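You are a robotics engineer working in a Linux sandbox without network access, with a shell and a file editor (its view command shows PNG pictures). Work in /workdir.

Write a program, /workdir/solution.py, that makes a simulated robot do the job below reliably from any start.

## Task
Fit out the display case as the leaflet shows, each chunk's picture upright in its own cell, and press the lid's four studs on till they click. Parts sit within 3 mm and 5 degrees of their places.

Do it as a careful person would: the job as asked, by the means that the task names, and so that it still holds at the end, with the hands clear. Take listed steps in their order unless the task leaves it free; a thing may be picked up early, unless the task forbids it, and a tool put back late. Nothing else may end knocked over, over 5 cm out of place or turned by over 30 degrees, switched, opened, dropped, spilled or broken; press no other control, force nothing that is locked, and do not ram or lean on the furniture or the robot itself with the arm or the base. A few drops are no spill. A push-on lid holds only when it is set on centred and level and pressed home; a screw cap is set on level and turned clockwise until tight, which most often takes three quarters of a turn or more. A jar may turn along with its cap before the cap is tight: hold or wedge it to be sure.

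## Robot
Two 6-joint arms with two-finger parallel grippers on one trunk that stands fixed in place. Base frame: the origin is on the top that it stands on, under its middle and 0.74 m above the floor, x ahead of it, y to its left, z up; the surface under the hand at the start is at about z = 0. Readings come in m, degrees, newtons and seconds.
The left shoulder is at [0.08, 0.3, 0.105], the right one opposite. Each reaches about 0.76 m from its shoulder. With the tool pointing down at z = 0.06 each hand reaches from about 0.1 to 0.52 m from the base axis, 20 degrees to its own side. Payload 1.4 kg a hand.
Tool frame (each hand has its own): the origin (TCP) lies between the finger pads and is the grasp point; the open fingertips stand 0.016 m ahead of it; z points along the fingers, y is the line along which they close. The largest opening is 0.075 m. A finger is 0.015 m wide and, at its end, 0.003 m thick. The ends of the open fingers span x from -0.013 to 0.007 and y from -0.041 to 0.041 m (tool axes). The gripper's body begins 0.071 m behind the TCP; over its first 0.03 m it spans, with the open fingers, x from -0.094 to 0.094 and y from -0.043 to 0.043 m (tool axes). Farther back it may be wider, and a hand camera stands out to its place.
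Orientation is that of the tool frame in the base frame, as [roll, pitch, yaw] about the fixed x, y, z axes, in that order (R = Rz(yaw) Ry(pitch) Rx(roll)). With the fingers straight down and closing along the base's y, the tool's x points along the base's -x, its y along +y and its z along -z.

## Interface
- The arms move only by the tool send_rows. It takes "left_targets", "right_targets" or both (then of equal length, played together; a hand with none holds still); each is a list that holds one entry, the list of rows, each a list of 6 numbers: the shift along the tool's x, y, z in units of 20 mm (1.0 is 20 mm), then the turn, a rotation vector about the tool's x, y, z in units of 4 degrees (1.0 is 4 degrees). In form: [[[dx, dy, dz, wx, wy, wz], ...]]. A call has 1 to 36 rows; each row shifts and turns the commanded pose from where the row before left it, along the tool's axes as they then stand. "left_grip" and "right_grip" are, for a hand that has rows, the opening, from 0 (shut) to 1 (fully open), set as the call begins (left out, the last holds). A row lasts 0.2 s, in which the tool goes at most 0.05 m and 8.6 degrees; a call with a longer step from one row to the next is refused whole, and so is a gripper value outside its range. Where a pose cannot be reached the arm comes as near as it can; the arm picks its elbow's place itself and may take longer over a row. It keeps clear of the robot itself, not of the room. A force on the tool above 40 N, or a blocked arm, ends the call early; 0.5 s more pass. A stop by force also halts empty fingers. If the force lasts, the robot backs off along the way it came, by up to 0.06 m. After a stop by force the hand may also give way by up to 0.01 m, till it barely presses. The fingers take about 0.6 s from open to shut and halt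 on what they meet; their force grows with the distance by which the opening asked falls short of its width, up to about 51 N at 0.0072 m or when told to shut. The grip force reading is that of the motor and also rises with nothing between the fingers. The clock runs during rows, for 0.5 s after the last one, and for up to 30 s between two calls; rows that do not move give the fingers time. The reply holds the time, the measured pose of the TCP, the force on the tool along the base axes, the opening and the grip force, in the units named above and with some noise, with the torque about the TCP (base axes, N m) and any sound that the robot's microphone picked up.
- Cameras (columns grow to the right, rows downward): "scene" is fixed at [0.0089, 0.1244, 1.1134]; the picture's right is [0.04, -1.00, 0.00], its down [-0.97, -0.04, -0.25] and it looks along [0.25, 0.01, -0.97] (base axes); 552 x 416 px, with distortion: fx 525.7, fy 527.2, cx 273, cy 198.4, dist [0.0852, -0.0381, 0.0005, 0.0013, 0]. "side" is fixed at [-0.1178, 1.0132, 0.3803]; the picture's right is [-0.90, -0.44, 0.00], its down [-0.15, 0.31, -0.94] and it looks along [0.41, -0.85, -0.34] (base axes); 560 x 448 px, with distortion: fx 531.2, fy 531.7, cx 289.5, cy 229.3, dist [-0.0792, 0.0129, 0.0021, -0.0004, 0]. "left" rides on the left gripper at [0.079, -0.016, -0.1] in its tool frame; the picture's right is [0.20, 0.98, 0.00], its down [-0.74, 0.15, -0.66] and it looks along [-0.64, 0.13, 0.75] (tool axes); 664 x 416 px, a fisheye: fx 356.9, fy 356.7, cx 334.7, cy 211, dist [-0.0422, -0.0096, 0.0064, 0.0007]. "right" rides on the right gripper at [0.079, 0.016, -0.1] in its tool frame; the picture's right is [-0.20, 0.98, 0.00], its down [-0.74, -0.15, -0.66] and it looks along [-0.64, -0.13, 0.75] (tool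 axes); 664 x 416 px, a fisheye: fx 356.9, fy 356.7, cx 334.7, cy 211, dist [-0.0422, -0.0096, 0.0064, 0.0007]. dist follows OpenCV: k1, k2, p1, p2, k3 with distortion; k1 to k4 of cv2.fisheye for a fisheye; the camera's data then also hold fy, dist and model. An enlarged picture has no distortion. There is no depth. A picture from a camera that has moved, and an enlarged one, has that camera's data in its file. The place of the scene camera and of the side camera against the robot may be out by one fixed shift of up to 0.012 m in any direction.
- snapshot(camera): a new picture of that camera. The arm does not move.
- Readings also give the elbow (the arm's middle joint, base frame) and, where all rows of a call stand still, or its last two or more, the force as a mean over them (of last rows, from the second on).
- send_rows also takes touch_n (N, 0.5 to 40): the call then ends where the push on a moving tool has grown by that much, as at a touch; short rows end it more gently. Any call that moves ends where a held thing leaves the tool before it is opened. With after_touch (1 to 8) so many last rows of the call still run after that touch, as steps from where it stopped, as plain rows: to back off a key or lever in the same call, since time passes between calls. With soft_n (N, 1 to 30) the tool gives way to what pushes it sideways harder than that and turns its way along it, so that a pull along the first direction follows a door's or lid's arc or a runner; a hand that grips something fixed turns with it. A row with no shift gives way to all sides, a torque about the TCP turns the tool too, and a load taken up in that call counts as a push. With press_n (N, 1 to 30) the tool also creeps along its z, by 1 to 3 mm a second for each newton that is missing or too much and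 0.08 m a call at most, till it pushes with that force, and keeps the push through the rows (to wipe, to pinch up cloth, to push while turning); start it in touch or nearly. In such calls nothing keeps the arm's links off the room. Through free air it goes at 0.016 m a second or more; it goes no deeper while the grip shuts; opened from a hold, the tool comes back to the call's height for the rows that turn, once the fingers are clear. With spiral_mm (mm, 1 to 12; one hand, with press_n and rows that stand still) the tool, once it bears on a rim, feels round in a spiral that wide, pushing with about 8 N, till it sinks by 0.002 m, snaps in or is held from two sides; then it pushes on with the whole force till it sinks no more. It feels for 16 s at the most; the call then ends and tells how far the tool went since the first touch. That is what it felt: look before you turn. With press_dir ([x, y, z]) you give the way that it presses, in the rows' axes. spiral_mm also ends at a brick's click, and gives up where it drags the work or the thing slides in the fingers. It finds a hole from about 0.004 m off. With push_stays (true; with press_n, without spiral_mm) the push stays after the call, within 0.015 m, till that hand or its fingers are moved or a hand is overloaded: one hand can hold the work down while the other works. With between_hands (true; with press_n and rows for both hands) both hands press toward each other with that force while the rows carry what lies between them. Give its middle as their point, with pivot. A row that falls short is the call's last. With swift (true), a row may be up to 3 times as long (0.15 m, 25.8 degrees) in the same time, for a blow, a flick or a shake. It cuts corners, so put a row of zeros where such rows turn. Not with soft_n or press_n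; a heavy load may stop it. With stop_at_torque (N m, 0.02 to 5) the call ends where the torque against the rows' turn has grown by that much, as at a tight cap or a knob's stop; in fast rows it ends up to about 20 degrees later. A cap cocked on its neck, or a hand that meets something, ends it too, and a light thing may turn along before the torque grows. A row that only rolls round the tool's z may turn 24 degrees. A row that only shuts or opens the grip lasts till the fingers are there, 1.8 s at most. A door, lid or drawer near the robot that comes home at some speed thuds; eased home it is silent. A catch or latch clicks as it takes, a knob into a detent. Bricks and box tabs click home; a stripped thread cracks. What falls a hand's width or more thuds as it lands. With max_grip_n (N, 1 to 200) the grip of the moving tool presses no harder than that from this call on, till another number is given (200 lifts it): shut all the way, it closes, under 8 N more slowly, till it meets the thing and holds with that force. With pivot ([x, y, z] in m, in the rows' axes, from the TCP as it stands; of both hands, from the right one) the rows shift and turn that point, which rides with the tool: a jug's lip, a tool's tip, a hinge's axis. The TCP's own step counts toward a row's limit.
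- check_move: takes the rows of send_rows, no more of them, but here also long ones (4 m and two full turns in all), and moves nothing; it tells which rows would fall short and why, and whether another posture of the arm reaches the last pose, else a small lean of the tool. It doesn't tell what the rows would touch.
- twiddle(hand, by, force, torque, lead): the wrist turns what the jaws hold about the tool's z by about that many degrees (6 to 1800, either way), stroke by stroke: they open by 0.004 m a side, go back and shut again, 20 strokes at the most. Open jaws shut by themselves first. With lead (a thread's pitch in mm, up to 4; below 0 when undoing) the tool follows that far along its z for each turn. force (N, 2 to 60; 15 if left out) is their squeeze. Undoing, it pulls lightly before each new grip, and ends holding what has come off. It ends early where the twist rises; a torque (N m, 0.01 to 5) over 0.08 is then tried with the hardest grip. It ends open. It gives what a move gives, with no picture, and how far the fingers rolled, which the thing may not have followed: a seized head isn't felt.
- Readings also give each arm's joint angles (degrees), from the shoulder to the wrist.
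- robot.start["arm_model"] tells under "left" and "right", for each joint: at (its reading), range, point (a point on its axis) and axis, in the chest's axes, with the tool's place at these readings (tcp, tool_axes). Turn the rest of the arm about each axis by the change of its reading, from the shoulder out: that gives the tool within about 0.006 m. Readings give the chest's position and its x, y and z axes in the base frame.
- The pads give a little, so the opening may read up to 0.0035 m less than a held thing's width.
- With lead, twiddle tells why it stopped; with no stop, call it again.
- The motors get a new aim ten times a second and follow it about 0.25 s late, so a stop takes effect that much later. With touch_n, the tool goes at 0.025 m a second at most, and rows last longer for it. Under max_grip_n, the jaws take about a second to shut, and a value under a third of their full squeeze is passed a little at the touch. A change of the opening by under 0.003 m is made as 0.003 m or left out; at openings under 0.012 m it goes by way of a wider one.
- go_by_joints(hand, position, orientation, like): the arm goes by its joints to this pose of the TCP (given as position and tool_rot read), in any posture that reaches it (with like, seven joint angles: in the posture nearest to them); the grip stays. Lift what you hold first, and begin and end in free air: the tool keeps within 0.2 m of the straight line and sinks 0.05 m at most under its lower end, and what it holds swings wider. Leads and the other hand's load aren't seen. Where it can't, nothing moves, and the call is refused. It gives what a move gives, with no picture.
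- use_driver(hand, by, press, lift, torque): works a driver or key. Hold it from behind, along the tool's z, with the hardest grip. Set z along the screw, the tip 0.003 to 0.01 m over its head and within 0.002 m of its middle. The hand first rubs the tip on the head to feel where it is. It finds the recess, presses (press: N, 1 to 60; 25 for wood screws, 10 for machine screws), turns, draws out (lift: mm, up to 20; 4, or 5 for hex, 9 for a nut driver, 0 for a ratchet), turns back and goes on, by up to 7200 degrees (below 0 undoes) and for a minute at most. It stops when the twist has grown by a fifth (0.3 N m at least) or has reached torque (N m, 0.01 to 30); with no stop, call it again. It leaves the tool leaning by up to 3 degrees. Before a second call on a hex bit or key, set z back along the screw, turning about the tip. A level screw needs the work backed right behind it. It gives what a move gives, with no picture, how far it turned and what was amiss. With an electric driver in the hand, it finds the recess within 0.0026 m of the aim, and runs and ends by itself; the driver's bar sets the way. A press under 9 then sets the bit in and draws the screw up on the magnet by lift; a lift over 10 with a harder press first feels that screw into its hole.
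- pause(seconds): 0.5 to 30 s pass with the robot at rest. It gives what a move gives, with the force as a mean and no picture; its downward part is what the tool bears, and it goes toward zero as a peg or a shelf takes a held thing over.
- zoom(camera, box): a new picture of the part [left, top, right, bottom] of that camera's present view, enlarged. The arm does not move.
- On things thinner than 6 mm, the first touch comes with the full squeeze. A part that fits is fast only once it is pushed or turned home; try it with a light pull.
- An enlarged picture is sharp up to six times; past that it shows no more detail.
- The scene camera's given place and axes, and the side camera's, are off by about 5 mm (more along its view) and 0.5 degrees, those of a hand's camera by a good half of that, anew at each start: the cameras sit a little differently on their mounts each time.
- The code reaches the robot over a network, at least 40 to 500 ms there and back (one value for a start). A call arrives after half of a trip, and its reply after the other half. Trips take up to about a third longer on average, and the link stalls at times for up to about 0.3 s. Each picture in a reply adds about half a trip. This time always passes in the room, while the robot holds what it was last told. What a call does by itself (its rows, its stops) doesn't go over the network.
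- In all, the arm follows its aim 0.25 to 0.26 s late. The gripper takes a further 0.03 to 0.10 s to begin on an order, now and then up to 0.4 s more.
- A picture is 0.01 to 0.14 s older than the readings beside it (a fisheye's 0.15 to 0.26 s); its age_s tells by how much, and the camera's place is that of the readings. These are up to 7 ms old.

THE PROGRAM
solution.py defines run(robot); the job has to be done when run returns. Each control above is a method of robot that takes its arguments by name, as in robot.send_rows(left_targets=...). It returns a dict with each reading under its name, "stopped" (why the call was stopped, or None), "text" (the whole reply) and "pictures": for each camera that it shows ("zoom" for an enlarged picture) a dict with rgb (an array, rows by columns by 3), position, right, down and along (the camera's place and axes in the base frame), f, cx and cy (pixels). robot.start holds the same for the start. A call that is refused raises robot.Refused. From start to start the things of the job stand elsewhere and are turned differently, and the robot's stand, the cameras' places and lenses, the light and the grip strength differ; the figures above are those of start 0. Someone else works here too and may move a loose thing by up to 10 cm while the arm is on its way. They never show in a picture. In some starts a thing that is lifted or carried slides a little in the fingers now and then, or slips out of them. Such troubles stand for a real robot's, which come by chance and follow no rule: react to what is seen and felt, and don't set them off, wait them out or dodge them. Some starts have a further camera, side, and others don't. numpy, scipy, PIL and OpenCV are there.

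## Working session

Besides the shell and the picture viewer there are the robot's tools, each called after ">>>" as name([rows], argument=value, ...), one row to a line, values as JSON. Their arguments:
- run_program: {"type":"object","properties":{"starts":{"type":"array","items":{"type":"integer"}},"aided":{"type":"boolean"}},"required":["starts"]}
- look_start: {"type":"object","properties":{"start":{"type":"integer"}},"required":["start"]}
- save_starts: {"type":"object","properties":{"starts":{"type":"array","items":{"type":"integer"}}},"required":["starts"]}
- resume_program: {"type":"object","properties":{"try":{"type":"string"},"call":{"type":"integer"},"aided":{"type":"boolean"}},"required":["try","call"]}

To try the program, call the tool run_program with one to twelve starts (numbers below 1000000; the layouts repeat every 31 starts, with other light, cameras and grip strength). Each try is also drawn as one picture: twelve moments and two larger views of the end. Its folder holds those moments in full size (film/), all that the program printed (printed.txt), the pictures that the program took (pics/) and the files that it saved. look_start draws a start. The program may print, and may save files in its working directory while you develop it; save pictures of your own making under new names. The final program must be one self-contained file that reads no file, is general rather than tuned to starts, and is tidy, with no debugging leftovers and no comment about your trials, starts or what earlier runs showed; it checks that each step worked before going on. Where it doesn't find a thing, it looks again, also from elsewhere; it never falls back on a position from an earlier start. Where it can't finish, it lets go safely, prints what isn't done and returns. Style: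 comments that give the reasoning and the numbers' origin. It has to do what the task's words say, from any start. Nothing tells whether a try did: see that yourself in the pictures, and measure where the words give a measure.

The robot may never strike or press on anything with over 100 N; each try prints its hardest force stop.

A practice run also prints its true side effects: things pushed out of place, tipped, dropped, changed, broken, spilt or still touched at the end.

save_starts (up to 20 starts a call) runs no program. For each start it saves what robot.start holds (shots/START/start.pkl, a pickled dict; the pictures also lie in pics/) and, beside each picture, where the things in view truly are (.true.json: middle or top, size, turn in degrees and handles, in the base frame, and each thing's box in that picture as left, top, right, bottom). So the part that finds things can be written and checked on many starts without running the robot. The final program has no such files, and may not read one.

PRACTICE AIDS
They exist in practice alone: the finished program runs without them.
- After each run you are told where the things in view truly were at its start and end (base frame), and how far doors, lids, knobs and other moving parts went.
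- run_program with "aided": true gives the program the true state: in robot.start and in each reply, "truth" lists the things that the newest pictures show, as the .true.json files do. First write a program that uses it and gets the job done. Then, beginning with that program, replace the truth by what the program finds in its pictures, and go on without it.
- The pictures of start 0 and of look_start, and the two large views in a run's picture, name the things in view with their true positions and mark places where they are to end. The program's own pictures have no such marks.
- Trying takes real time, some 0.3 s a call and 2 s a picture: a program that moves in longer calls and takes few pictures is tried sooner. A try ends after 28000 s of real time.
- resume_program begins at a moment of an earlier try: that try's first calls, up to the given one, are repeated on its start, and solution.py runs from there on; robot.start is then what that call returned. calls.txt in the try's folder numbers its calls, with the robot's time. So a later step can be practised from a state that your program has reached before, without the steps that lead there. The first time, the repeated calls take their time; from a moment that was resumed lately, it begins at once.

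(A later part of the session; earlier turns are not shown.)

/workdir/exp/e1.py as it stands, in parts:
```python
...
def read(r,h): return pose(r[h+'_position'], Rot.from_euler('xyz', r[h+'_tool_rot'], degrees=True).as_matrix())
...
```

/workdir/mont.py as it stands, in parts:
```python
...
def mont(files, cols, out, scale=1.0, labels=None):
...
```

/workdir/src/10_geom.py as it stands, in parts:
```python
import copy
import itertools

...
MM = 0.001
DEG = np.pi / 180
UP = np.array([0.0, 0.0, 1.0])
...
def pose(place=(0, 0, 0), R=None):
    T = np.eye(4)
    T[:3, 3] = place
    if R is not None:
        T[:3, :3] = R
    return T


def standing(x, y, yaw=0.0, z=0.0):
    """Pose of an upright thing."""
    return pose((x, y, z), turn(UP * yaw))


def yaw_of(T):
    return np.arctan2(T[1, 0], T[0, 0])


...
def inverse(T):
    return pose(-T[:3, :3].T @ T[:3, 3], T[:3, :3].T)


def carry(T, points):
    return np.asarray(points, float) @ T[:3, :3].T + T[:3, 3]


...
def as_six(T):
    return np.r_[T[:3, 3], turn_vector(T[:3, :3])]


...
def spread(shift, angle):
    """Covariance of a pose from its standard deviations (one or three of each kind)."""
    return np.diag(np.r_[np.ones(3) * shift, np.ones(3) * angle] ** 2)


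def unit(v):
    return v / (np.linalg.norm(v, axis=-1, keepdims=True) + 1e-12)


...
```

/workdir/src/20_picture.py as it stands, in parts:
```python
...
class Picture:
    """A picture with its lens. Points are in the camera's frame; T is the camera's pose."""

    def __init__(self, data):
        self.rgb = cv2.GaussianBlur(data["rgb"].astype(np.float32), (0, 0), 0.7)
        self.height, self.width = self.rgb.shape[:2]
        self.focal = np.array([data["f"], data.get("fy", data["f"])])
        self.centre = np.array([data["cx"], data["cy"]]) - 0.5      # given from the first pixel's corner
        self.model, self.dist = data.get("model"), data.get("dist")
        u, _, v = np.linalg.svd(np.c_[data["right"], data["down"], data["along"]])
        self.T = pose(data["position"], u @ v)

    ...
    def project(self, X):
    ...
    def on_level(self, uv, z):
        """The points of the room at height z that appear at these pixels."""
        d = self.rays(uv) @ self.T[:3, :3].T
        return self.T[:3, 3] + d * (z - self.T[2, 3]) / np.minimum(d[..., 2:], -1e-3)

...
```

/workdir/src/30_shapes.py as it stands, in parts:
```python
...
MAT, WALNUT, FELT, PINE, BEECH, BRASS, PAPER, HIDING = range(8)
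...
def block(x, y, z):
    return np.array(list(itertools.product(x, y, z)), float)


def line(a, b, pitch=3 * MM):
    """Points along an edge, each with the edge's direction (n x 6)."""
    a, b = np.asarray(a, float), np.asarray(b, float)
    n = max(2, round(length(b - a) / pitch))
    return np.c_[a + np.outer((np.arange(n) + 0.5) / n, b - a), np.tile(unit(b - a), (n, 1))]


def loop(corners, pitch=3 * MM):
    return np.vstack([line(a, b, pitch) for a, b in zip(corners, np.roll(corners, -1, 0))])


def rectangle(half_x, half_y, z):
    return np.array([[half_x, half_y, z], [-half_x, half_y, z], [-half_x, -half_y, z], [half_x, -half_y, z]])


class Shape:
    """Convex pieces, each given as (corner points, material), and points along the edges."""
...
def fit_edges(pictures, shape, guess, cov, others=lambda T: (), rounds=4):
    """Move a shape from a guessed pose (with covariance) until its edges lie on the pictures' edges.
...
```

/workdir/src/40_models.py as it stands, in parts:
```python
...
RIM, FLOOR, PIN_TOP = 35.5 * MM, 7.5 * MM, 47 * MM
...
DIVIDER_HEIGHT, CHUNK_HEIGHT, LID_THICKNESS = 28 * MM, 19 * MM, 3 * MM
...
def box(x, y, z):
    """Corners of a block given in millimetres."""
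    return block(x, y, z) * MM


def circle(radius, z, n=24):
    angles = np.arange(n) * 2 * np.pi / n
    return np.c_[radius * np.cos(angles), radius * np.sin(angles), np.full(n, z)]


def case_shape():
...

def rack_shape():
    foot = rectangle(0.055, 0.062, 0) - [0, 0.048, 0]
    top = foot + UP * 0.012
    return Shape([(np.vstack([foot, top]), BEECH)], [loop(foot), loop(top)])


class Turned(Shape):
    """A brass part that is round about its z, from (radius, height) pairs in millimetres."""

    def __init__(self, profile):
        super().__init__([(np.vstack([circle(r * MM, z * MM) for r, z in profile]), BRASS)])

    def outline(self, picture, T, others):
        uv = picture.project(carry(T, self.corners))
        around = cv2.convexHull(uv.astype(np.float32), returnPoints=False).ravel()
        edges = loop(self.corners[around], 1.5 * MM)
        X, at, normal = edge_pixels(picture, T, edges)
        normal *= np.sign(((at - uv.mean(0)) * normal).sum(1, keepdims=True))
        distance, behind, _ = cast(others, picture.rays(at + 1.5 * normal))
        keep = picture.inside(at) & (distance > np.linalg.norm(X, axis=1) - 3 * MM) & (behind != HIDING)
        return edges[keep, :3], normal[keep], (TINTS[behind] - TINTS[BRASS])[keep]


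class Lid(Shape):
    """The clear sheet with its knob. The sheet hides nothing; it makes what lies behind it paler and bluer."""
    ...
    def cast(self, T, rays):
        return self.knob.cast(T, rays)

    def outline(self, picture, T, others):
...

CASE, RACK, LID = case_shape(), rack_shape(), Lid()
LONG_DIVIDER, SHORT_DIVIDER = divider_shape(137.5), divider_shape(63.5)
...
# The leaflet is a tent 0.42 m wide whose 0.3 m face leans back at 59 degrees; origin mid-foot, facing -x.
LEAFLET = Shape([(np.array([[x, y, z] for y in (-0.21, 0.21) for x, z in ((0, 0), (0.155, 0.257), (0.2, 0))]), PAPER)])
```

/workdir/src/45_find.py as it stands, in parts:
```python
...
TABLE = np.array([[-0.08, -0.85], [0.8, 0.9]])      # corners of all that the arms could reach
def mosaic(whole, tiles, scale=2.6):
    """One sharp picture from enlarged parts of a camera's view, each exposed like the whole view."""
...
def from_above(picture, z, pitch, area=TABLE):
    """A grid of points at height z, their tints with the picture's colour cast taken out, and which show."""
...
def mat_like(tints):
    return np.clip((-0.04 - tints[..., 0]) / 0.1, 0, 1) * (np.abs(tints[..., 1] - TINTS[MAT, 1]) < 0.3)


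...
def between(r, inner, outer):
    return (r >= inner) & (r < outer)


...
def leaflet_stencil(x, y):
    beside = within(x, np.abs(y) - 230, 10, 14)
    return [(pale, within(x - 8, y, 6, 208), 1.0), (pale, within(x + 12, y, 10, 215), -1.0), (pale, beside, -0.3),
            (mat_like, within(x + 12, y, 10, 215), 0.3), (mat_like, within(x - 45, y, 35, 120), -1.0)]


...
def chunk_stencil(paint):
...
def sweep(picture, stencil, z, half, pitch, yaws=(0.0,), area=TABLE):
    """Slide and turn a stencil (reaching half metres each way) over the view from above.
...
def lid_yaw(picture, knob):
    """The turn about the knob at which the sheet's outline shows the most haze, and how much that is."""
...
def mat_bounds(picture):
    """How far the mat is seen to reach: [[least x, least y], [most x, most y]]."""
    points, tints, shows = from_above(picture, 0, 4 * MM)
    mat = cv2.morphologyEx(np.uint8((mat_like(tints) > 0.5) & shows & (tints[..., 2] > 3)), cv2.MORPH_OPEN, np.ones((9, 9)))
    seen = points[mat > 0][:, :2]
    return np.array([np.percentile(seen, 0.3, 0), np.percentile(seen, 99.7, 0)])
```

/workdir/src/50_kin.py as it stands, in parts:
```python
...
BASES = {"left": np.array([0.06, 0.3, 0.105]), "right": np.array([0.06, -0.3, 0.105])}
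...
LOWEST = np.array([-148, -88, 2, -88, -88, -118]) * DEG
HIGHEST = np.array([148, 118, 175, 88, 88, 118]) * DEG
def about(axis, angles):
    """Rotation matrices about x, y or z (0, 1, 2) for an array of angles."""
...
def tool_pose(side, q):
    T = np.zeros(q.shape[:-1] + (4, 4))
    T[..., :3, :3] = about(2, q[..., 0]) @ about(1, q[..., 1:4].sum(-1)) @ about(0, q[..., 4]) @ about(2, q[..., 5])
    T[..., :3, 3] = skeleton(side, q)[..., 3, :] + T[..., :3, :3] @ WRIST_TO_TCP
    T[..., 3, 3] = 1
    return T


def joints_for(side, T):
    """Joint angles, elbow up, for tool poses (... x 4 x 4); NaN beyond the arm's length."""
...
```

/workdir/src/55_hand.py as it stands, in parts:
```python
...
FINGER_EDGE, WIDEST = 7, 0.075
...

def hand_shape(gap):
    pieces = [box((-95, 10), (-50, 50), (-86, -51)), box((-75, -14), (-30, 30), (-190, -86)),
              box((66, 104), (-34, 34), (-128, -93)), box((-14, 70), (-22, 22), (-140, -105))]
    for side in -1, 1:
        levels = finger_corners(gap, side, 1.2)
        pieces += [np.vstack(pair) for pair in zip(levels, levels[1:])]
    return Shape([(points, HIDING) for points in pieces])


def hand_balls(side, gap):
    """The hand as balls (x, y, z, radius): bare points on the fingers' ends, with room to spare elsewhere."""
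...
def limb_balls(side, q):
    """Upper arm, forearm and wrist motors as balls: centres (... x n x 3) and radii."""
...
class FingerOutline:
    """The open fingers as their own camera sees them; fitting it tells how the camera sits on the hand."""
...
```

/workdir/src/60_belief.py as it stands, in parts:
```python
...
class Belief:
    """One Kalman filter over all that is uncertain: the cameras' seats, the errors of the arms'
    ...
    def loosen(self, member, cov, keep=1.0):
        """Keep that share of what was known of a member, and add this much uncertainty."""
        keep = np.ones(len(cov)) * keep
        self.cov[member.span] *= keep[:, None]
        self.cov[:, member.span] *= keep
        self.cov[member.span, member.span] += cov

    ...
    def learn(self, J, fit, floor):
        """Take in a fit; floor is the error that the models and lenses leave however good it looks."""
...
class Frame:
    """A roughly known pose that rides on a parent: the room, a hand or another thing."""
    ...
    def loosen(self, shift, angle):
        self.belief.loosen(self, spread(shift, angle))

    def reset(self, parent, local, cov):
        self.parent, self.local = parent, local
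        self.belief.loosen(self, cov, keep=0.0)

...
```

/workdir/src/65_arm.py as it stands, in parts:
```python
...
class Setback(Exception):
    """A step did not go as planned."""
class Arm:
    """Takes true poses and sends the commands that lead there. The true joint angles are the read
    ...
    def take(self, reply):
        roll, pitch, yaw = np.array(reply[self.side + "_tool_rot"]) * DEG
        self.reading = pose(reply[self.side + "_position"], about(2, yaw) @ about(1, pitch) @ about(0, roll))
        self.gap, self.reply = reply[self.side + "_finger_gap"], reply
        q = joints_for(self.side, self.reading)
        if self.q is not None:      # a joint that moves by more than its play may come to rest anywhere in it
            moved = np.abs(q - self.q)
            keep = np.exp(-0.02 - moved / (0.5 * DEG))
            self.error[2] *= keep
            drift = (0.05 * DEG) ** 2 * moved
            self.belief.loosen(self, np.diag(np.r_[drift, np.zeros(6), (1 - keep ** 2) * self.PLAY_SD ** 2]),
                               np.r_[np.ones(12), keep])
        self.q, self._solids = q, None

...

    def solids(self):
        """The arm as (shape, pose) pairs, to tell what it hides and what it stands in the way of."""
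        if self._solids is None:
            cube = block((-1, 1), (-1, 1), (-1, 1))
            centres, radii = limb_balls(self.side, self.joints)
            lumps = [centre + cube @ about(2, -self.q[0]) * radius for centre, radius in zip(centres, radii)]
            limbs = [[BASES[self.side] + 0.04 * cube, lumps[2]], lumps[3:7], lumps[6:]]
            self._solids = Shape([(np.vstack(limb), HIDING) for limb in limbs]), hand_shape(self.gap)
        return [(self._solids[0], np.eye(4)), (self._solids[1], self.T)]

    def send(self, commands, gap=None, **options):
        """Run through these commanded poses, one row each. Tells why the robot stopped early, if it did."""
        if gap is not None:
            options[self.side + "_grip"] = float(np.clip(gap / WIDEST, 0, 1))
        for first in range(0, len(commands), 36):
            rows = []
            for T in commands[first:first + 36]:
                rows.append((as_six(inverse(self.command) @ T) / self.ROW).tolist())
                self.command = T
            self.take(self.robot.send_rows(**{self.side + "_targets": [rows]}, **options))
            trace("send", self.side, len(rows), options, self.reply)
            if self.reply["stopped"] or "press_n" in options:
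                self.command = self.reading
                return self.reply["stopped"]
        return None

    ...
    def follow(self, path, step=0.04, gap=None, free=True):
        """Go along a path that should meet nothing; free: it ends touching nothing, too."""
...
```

```bash
cd /workdir && python - <<'E'
s=open('src/45_find.py').read()
s=s.replace('''    mat = cv2.morphologyEx(np.uint8((mat_like(tints) > 0.5) & shows & (tints[..., 2] > 3)), cv2.MORPH_OPEN, np.ones((9, 9)))
    seen = points[mat > 0][:, :2]
''','''    mat = shows & (mat_like(tints) > 0.5) & (tints[..., 1] < -0.1) & (tints[..., 2] > 3)
    seen = points[cv2.morphologyEx(np.uint8(mat), cv2.MORPH_OPEN, np.ones((9, 9))) > 0][:, :2]
''')
s=s.replace("(pale, beside, -0.3),\n","(pale, beside, -0.7),\n")
open('src/45_find.py','w').write(s)
E
cat > src/70_room.py <<'E'
# ---------------------------------------------------------------- the room: looking, and keeping clear

class Thing(Frame):
    """A thing on the table. How it is searched for: stencil, the height and reach of that, the grid's
    pitch, the turns to try, and the share of its outline that must show for it to count as seen."""

    stencil, level, reach, pitch, yaws, enough = None, 0.0, 0.2, 5 * MM, (0.0,), 0.55

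    def __init__(self, belief, name, shape):
        super().__init__(belief, belief, np.eye(4), np.eye(6))
        self.name, self.shape, self.known = name, shape, False

    def stand(self, T, shift, angle):
        """Believe it to stand flat on the table at about T."""
        self.reset(self.belief, standing(*T[:2, 3], yaw_of(T)), spread([shift, shift, 0.2 * MM], [0.001, 0.001, angle]))

    def guesses(self, picture, area):
        return sweep(picture, self.stencil, self.level, self.reach, self.pitch, self.yaws, area)


class Case(Thing):
    stencil, level, yaws = staticmethod(case_stencil), RIM, np.arange(0, 180, 4) * DEG


class Rack(Thing):
    stencil, level, pitch, yaws, enough = staticmethod(rack_stencil), 0.0325, 4 * MM, np.arange(0, 360, 5) * DEG, 0.45


class Leaflet(Thing):
    stencil, reach, yaws, enough = staticmethod(leaflet_stencil), 0.25, np.arange(-40, 41, 2) * DEG, 0.4


# The robot's own fixed parts: each arm's foot plate and column, and the camera mast between them.
FIXTURES = [(Shape([(box((-40, 40), (-102, 102), (0, 4)), HIDING),
                    (np.vstack([circle(0.036, z, 12) for z in (0, 0.06)]), HIDING),
                    (np.vstack([circle(0.056, z, 12) for z in (0.06, 0.145)]), HIDING)]), standing(*base[:2]))
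            for base in BASES.values()]
FIXTURES += [(Shape([(np.vstack([circle(0.052, z, 12) for z in (0, 0.06)]), HIDING),
                     (box((-250, 35), (-32, 32), (0, 800)), HIDING)]), np.eye(4))]
FOLDED = np.array([-55, 146, 25, 0, 0]) * DEG       # all joints but the swing: low and short, so it hides little


class Room:
    def __init__(self, robot):
        self.robot, self.belief = robot, Belief()
        self.arms = [Arm(robot, side, self.belief) for side in BASES]
        self.lenses = {name: Picture(robot.start["pictures"][name]) for name in ("scene", *BASES)}
        self.cameras = {arm.side: arm.camera for arm in self.arms}
        self.cameras["scene"] = Frame(self.belief, self.belief, self.lenses["scene"].T, spread([0.007, 0.007, 0.01], 0.6 * DEG))
        self.things, self.mat = [], None

    # ---- pictures

    def picture(self, camera, box=None):
        if box is None:
            result = Picture(self.robot.snapshot(camera=camera)["pictures"][camera])
        else:
            result = Picture(self.robot.zoom(camera=camera, box=[int(v) for v in box])["pictures"]["zoom"])
        result.camera, result.T = camera, self.cameras[camera].T
        trace("picture", result)
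        return result

    def close_up(self, camera, points):
        """A picture enlarged to these points of the room, as far as they are in view."""
        lens = self.lenses[camera]
        uv = lens.project(carry(inverse(self.cameras[camera].T), points))
        size = np.array([lens.width, lens.height])
        low, high = np.clip(uv.min(0) - 12, 0, size), np.clip(uv.max(0) + 12, 0, size)
        return self.picture(camera, np.r_[low, high] if (high - low > 20).all() else None)

    def sharp_scene(self):
        whole = self.picture("scene")
        size = np.array([whole.width, whole.height])
        boxes = [np.r_[np.maximum(size * cell // 3 - 6, 0), np.minimum(size * (cell + 1) // 3 + 6, size)]
                 for cell in np.array(list(np.ndindex(3, 3)))]
        return mosaic(whole, [self.picture("scene", box) for box in boxes])

    def calibrate_camera(self, arm):
        """Find how a hand's camera sits from where it sees the open fingers."""
        guess, J = self.belief.between(arm.camera, arm)
        fit = fit_edges([self.lenses[arm.side]], FingerOutline(arm.gap), guess, J @ self.belief.cov @ J.T)
        if fit.share > 0.4:
            self.belief.learn(J, fit, spread(0.15 * MM, 0.15 * DEG))

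    # ---- measuring and finding

    def solids(self, without=(), arms=()):
        return (FIXTURES + [(thing.shape, thing.T) for thing in self.things if thing.known and thing not in without] +
                [solid for arm in arms for solid in arm.solids()])

    def hidden(self, camera, points, solids):
        view = inverse(self.cameras[camera].T)
        X = carry(view, points)
        return cast([(shape, view @ T) for shape, T in solids], unit(X))[0] < np.linalg.norm(X, axis=1)

    def hand_of(self, frame):
        while frame is not self.belief and frame not in self.arms:
            frame = frame.parent
        return frame

    def fit(self, thing, pictures, cov):
        """Fit a thing about where it is believed to be. What stands or rides with it shifts along with it."""
        view = inverse(self.cameras[pictures[0].camera].T)
        guess = view @ thing.T
        along = [other for other in self.things
                 if other.known and other is not thing and self.hand_of(other) is self.hand_of(thing)]
        fixed = [(shape, view @ T) for shape, T in self.solids(along + [thing], self.arms)]
        along = [(other.shape, inverse(thing.T) @ other.T) for other in along]
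        fit = thing.shape.fit(pictures, guess, cov + spread(0.05 * MM, 0.02 * DEG),
                              lambda T: fixed + [(shape, T @ offset) for shape, offset in along])
        trace("fit", thing, pictures, guess, fit, fixed + [(shape, fit.T @ offset) for shape, offset in along])
        return fit

    def measure(self, thing, pictures, slack=None):
        """Refine a thing's pose from pictures, allowing that it has moved by slack. False if it is not seen."""
        slack = np.zeros((6, 6)) if slack is None else slack
        _, J = self.belief.between(self.cameras[pictures[0].camera], thing)
        fit = self.fit(thing, pictures, 2 * J @ self.belief.cov @ J.T + slack)
        if fit.share < thing.enough or fit.count < 10:
            return False
        self.belief.loosen(thing, slack)
        self.belief.learn(J, fit, spread(0.1 * MM, 0.05 * DEG))
        return True

    def find(self, thing, picture, area=TABLE):
        """Search a picture for a thing that stands somewhere on the table."""
        camera, before = self.cameras[picture.camera], (thing.parent, thing.local, self.belief.cov.copy())
        riders = [other for other in self.things if thing in (other, other.parent)]
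        others, tried = self.solids(riders, self.arms), []
        picture.T = camera.T
        for guess in thing.guesses(picture, area):
            if thing.reach < 0.1 and self.hidden(picture.camera, [guess[:3, 3] + UP * thing.level], others)[0]:
                continue
            thing.stand(guess, 0.1, 1.0)
            G, J = self.belief.between(camera, thing)
            # The stencil has told the direction in which it lies, and its turn unless it tried only one.
            ray = unit(inverse(G)[:3, 3])
            told = np.diag([0, 0, 0, 0, 0, 0 if isinstance(thing.shape, Chunk) else (2.5 * DEG) ** -2])
            told = told + np.pad(np.eye(3) - np.outer(ray, ray), (0, 3)) / (1.2 * thing.pitch) ** 2
            fit = self.fit(thing, [picture], np.linalg.inv(np.linalg.inv(J @ self.belief.cov @ J.T) + told))
            tried.append((fit.share * (fit.count >= 20), len(tried), guess, J, fit))
            if len(tried) == 4 or tried[-1][0] > thing.enough + 0.15:
                break
        if not tried or max(tried)[0] < thing.enough:
            thing.parent, thing.local, self.belief.cov = before
            return False
        _, _, guess, J, fit = max(tried)
        thing.stand(guess, 0.1, 10.0)
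        self.belief.learn(J, fit, spread(0.3 * MM, 0.1 * DEG))
        seen = camera.T @ fit.T
        thing.local, thing.known = standing(*thing.local[:2, 3], yaw_of(seen)), True
        return True

    # ---- keeping clear

    def clearance(self, arm, q, gap, load=None, without=(), other_arm=True):
        """For each row of joint angles, the least distance of the arm from anything else.
        load is (thing, its pose in the hand); the things in without do not count."""
        balls = hand_balls(arm.side, gap)
        if load:
            thing, held = load
            points = np.vstack([thing.shape.corners[::1 + len(thing.shape.corners) // 24], thing.shape.edges[::5, :3]])
            balls = np.vstack([balls, np.c_[carry(held, points), np.zeros(len(points))]])
            without = [*without, thing]
        T = tool_pose(arm.side, q)
        hand = balls[:, :3] @ T[:, :3, :3].transpose(0, 2, 1) + T[:, None, :3, 3]
        limbs, thickness = limb_balls(arm.side, q)
        points, radii = np.concatenate([hand, limbs], 1), np.r_[balls[:, 3], thickness]
        # The table, and the walls that stand along the mat's far and right edges.
        room = np.minimum(points[..., 2], np.minimum(self.mat[1, 0] - points[..., 0], points[..., 1] - self.mat[0, 1]) - 0.01)
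        for shape, place in self.solids(without, [other for other in self.arms if other is not arm and other_arm]):
            room = np.minimum(room, shape.clearance(place, points) - 8 * MM * (shape is LEAFLET))
        own = np.linalg.norm(hand[:, :, None] - limbs[:, None, :4], axis=3) - thickness[:4] - balls[:, 3:]
        return np.minimum((room - radii).min(1), own.min((1, 2)) - 0.01)

    def route(self, arm, goal, gap):
        """A clear path of joint angles: straight if that will do, else by the shortest detour among many tried."""
        load = arm.load and (arm.load, arm.load.local)
        start, rng = arm.joints, np.random.default_rng(0)
        ends = self.clearance(arm, np.array([start, goal]), gap, load)
        lifted = joints_for(arm.side, tool_pose(arm.side, np.array([start, goal])) + pose(0.04 * UP) - np.eye(4))
        routes = [[], list(lifted), [np.r_[start[0], FOLDED]], [np.r_[goal[0], FOLDED]],
                  [np.r_[start[0], FOLDED], np.r_[goal[0], FOLDED]]]
        for size in np.linspace(0.1, 0.9, 120):
            aside = rng.standard_normal(6) * size * [0.4, 0.6, 0.6, 0.6, 0, 0.6]
            shares = np.sort(rng.random(2))
            routes.append([start + share * (goal - start) + aside for share in shares])
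        routes = [np.array([start, *corners, goal]) for corners in routes
                  if all(((q > LOWEST + 0.04) & (q < HIGHEST - 0.04)).all() and q[2] > 0.5 for q in corners)]
        for corners in sorted(routes, key=lambda r: np.linalg.norm(np.diff(r, axis=0), axis=1).sum()):
            path = np.vstack([np.linspace(a, b, int(np.abs(b - a).max() / (3 * DEG)) + 3) for a, b in zip(corners, corners[1:])])
            # Two centimetres of room, but near either end no more than there is at that end.
            from_ends = np.abs(path[:, None] - [start, goal]).max(2)
            needed = np.minimum(0.02, (ends - 2 * MM + 0.03 * from_ends).min(1))
            if (self.clearance(arm, path, gap, load) >= needed).all():
                return path
        raise Setback(f"no clear way for the {arm.side} arm")

    def travel(self, arm, goal, gap=None):
        for other in self.arms:
            if other is not arm and np.abs(other.q[1:] - FOLDED).max() > 0.2:
                self.park(other)
        arm.follow(self.route(arm, goal, max(arm.gap, gap or 0)), gap=gap)

    def park(self, arm, keep_in_view=None):
        """Fold an arm away, swung to where it hides the fewest of these points from the scene camera."""
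        outward = np.sign(BASES[arm.side][1])
        postures = np.array([np.r_[swing * outward * DEG, FOLDED] for swing in (10, -10, 40, -35, 70, 100, 130)])
        postures = postures[self.clearance(arm, postures, arm.gap) > 0.025]
        if not len(postures):
            raise Setback(f"no room to fold the {arm.side} arm")
        if keep_in_view is not None:
            postures = sorted(postures, key=lambda q: self.hidden("scene", keep_in_view, arm.solids(q)).sum())
        if np.abs(arm.joints - postures[0]).max() > 0.1:
            arm.follow(self.route(arm, postures[0], arm.gap))

    def overview(self):
        """A sharp picture of the whole table, put together from two postures of the arms so that they hide little."""
        first = self.sharp_scene()
        if self.mat is None:
            self.mat = mat_bounds(first)
        arms = [solid for arm in self.arms for solid in arm.solids()]
        points, _, shows = from_above(first, 0, 0.02, self.mat)
        unseen = points[shows][self.hidden("scene", points[shows], arms)]
        for arm in self.arms:
            self.park(arm, unseen)
        second = self.sharp_scene()
        pixels = np.stack(np.meshgrid(np.arange(0, first.width, 8), np.arange(0, first.height, 8)), -1)
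        ground = first.on_level(pixels.reshape(-1, 2), 0)
        covered = self.hidden("scene", ground, [solid for arm in self.arms for solid in arm.solids()])
        covered = cv2.dilate(np.float32(covered).reshape(pixels.shape[:2]), np.ones((5, 5)))
        covered *= ~self.hidden("scene", ground, arms).reshape(covered.shape)
        blend = cv2.resize(cv2.blur(covered, (3, 3)), (first.width, first.height))[..., None]
        second.rgb, second.shows_arms = second.rgb + blend * (first.rgb - second.rgb), False
        return second


E
python - <<'E'
s=open('/workdir/src/65_arm.py').read()
a=s.index('    def solids(self):'); b=s.index('    def send(')
s=s[:a]+'''    def solids(self, q=None):
        """The arm as (shape, pose) pairs, to tell what it hides and what it stands in the way of."""
        q = self.joints if q is None else q
        cube = block((-1, 1), (-1, 1), (-1, 1)) @ about(2, -q[0])
        lumps = [centre + cube * radius for centre, radius in zip(*limb_balls(self.side, q))]
        limbs = [[BASES[self.side] + 0.04 * cube, lumps[2]], lumps[3:7], lumps[6:]]
        return [(Shape([(np.vstack(limb), HIDING) for limb in limbs]), np.eye(4)),
                (hand_shape(round(self.gap, 3)), tool_pose(self.side, q))]

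'''+s[b:]
s=s.replace("self.q, self._solids = q, None","self.q = q")
open('/workdir/src/65_arm.py','w').write(s)
s=open('/workdir/src/55_hand.py').read().replace("def hand_shape(gap)","@functools.lru_cache(None)\ndef hand_shape(gap)"); open('/workdir/src/55_hand.py','w').write(s)
s=open('/workdir/src/10_geom.py').read().replace("import itertools","import functools\nimport itertools"); open('/workdir/src/10_geom.py','w').write(s)
s=open('/workdir/src/20_picture.py').read().replace('''def __init__(self, data):
''','''def __init__(self, data, camera=None):
        self.camera, self.shows_arms = camera, True
'''); open('/workdir/src/20_picture.py','w').write(s)
s=open('/workdir/src/70_room.py').read()
s=s.replace('''["pictures"][camera])''','''["pictures"][camera], camera)''').replace('''["pictures"]["zoom"])''','''["pictures"]["zoom"], camera)''').replace("result.camera, result.T = camera, self.cameras[camera].T","result.T = self.cameras[camera].T").replace('''Picture(robot.start["pictures"][name])''','''Picture(robot.start["pictures"][name], name)''')
s=s.replace("self.solids(along + [thing], self.arms)]","self.solids(along + [thing], self.arms * pictures[0].shows_arms)]").replace("self.solids(riders, self.arms), []","self.solids(riders, self.arms * picture.shows_arms), []")
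open('/workdir/src/70_room.py','w').write(s)
s=open('/workdir/src/40_models.py').read()
s=s.replace('''LEAFLET = Shape([(np.array([[x, y, z] for y in (-0.21, 0.21) for x, z in ((0, 0), (0.155, 0.257), (0.2, 0))]), PAPER)])
''','''LEAFLET = Shape([(np.array([[x, y, z] for y in (-0.21, 0.21) for x, z in ((0, 0), (0.155, 0.257), (0.2, 0))]), PAPER)],
                [line((0, -0.21, 0), (0, 0.21, 0))] + [line((0, y, 0), (0.062, y, 0.103)) for y in (-0.21, 0.21)])
''')
a=s.index('def rack_shape'); b=s.index('class Turned')
s=s[:a]+'''def rack_shape(dividers):
    """The rack together with the dividers, as (shape, seat) pairs, that stand in it."""
    foot = rectangle(0.055, 0.062, 0) - [0, 0.048, 0]
    top = foot + UP * 0.012
    pieces = [(carry(seat, shape.corners), PINE) for shape, seat in dividers]
    edges = [shape.edges + np.r_[seat[:3, 3], 0, 0, 0] for shape, seat in dividers]
    return Shape(pieces + [(np.vstack([foot, top]), BEECH)], edges + [loop(foot), loop(top)])


'''+s[b:]
s=s.replace("CASE, RACK, LID = case_shape(), rack_shape(), Lid()","CASE, LID = case_shape(), Lid()")
open('/workdir/src/40_models.py','w').write(s)
E
cat > src/80_parts.py <<'E'
# ---------------------------------------------------------------- the parts and the ways to hold them

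CARRY_HEIGHT = 0.105        # of the tool: a held part then passes 2 cm or more over the case and its lid
HALF_TURN = standing(0, 0, np.pi)


def grip_set(yaws, tilts, tip_height, contact=(-0.5, 10.5), along=0.0):
    """Tool poses in a part's frame, and a cost for each. The hand only ever tilts about the line along
    which it closes, so the pads stay upright. The pads' point contact (x, z in mm) lies over the part's
    middle, or that far from it toward the camera; the fingers' lowest corner is at tip_height."""
    grips, costs = [], []
    for (yaw, cost), tilt in itertools.product(yaws, tilts):
        R = about(1, np.pi - tilt * DEG)
        lowest = min((R @ [x, 0, 15.5])[2] for x in (FINGER_EDGE, -5.5))
        place = np.array([-along - (R @ [contact[0], 0, contact[1]])[0], 0, tip_height - lowest]) * MM
        grips.append(standing(0, 0, yaw * DEG) @ pose(place, R))
        costs.append(cost + (tilt / 22) ** 2)
    return np.array(grips), np.array(costs)


def over(T, rise):
    """Where the tool waits before it goes to T: straight up by rise, then back along its own axis."""
    back = np.maximum(CARRY_HEIGHT - T[..., 2, 3] - rise, 0.015)
    result = T.copy()
    result[..., :3, 3] += rise * UP - back[..., None] * T[..., :3, 2]
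    return result


def strain(side, T):
    """How near to its limits an arm is at these poses; infinite where it cannot get there."""
    q = joints_for(side, T)
    spare = np.minimum(np.minimum(q - LOWEST, HIGHEST - q).min(-1) - 3 * DEG, (q[..., 2] - 24 * DEG) / 2.5)
    return np.where(spare > 0, np.maximum(1 - spare / (9 * DEG), 0) ** 2, np.inf)


class Part(Thing):
    """A thing to be fitted. seats are its allowed poses in the case; width is what the fingers close on,
    opening what they come with; depth is how far it goes straight down into its seat."""

    symmetric = True

    def __init__(self, belief, name, shape, seat):
        super().__init__(belief, name, shape)
        self.seat, self.fitted = seat, False

    @property
    def seats(self):
        return [self.seat, self.seat @ HALF_TURN][:1 + self.symmetric]


class Divider(Part):
    width, opening, depth, enough = (3 * MM, 8 * MM), 0.02, 0.036, 0.45


class LongDivider(Divider):
    # Held between the middle notch and the next.
    grips, costs = grip_set([(0, 0), (180, 0)], range(-10, 31, 5), 10, along=-18)


class ShortDivider(Divider):
    # Held off its middle, so that the fingers end up beside the long divider.
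    grips, costs = grip_set([(0, 0), (180, 0)], range(-10, 31, 5), 14, along=27)


class ChunkPart(Part):
    level, reach, pitch, enough, symmetric = CHUNK_HEIGHT, 0.027, 3 * MM, 0.45, False
    width, opening, depth = (0.025, 0.039), 0.052, 0.036
    # Its flattest sides are those above and below the picture.
    grips, costs = grip_set([(0, 0), (180, 0), (90, 0.5), (270, 0.5)], range(-20, 36, 5), 4, contact=(-2.5, 8))

    def stencil(self, x, y):
        return chunk_stencil(self.shape.paint)(x, y)


class LidPart(Part):
    stencil, level, reach, pitch, enough = staticmethod(brass_stencil), 0.0135, 0.024, 2 * MM, 0.4
    width, opening, depth = (0.017, 0.024), 0.04, 0.03
    grips, costs = grip_set([(yaw, 0) for yaw in range(0, 360, 30)], range(-10, 41, 5), 7)

    def guesses(self, picture, area):
        for knob in super().guesses(picture, area):
            yaw, haze = lid_yaw(picture, knob[:3, 3])
            if haze > 0.2:
                yield knob @ standing(0, 0, yaw)


class Stud(Part):
    stencil, level, reach, pitch, enough = staticmethod(brass_stencil), 0.008, 0.024, 2 * MM, 0.6
    width, opening, depth = (0.012, 0.018), 0.032, 0.02
    grips, costs = grip_set([(yaw, 0) for yaw in range(0, 360, 15)], range(-25, 46, 5), 3)

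    @property
    def seats(self):
        return [self.seat @ standing(0, 0, yaw * DEG) for yaw in range(0, 360, 15)]


E
cat > exp/trace.py <<'E'
import pickle, time, os
np.set_printoptions(precision=2, suppress=True, linewidth=250)
U_=np.r_[[MM]*3,[DEG]*3]
_st={'n':0,'t0':time.time(),'calls':0,'pics':[]}
def log(*a):
    with open('log.txt','a') as f: print('%4d %3d'%(time.time()-_st['t0'],_st['calls']),*a,file=f)
def trace(kind,*a):
    if kind=='send':
        side,n,opt,r=a; _st['calls']+=1; _st['truth']=r.get('truth',_st.get('truth'))
        extra=[l for l in r['text'].split('\n') if not l.startswith(('left_','right_','clock','chest','left joints','right joints'))]
        log('  send',side[0],n,{k:(round(v,2) if isinstance(v,float) else v) for k,v in opt.items() if k!='press_dir'},np.array(r[side+'_position'])/MM,'F',r.get(side+'_mean force',r[side+'_contact_force']),'gap',r[side+'_finger_gap'],r['stopped'] or '',*extra)
    elif kind=='picture':
        _st['calls']+=1; a[0].n=_st['calls']
    elif kind=='fit':
        thing,pics,guess,fit,others=a; _st['n']+=1
        log('  fit#%d'%_st['n'],thing.name,pics[0].camera,len(pics),'share %.2f n %d'%(fit.share,fit.count),'d',as_six(inverse(guess)@fit.T)/U_,'sd',np.sqrt(np.diag(fit.cov))/U_)
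        ims=[]
        for pic in pics:
            im=np.ascontiguousarray((255*(np.clip(pic.rgb[...,::-1],0,255)/255)**0.75).astype('uint8'))
            for T,col in ((guess,(0,0,255)),(fit.T,(0,255,255))):
                if isinstance(thing.shape,Chunk): X=np.vstack([circle(.0135,.019,30),line((-.007,-.0106,.019),(.007,-.0106,.019),2*MM)[:,:3]])
                else: X=thing.shape.outline(pic,T,others)[0] if T is fit.T else thing.shape.corners
                for uv in pic.project(carry(T,X)): cv2.circle(im,tuple(np.int32(np.clip(uv,-1e4,1e4)*16)),9,col,-1,cv2.LINE_AA,4)
            if pic.width>700:
                c=np.clip(pic.project(fit.T[:3,3]).astype(int)-[300,220],0,[pic.width-600,pic.height-440]); im=im[c[1]:c[1]+440,c[0]:c[0]+600]
            ims.append(cv2.imencode('.jpg',im,[1,88])[1])
        with open('fits.pkl','ab') as f: pickle.dump((_st['n'],thing.name,ims,[getattr(p,'n',0) for p in pics],guess,fit.T),f)
    else: log(kind,*a)
E
cat > fits.py <<'E'
import sys,pickle,cv2,glob
from mont import mont
def load(run):
    f=open(glob.glob(f'runs/{run}/fits.pkl')[0],'rb'); D={}
    try:
        while True: x=pickle.load(f); D[x[0]]=x
    except EOFError: return D
if __name__=='__main__':
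    ims=[];lab=[];H=330; cols=3
    for a in sys.argv[1:]:
        if a.startswith('H'): H=int(a[1:])
        elif a.startswith('C'): cols=int(a[1:])
        elif '_' in a: D=load(a); r=a.split('start')[1]
        else:
            for j in D[int(a)][2]:
                i=cv2.imdecode(j,1); ims.append(cv2.resize(i,(i.shape[1]*H//i.shape[0],H),interpolation=cv2.INTER_AREA)); lab.append(f'{r} #{a} '+D[int(a)][1])
    mont(ims,min(cols,len(ims)),'v/a.png',1,lab)
E
```

```text
(no output)
```

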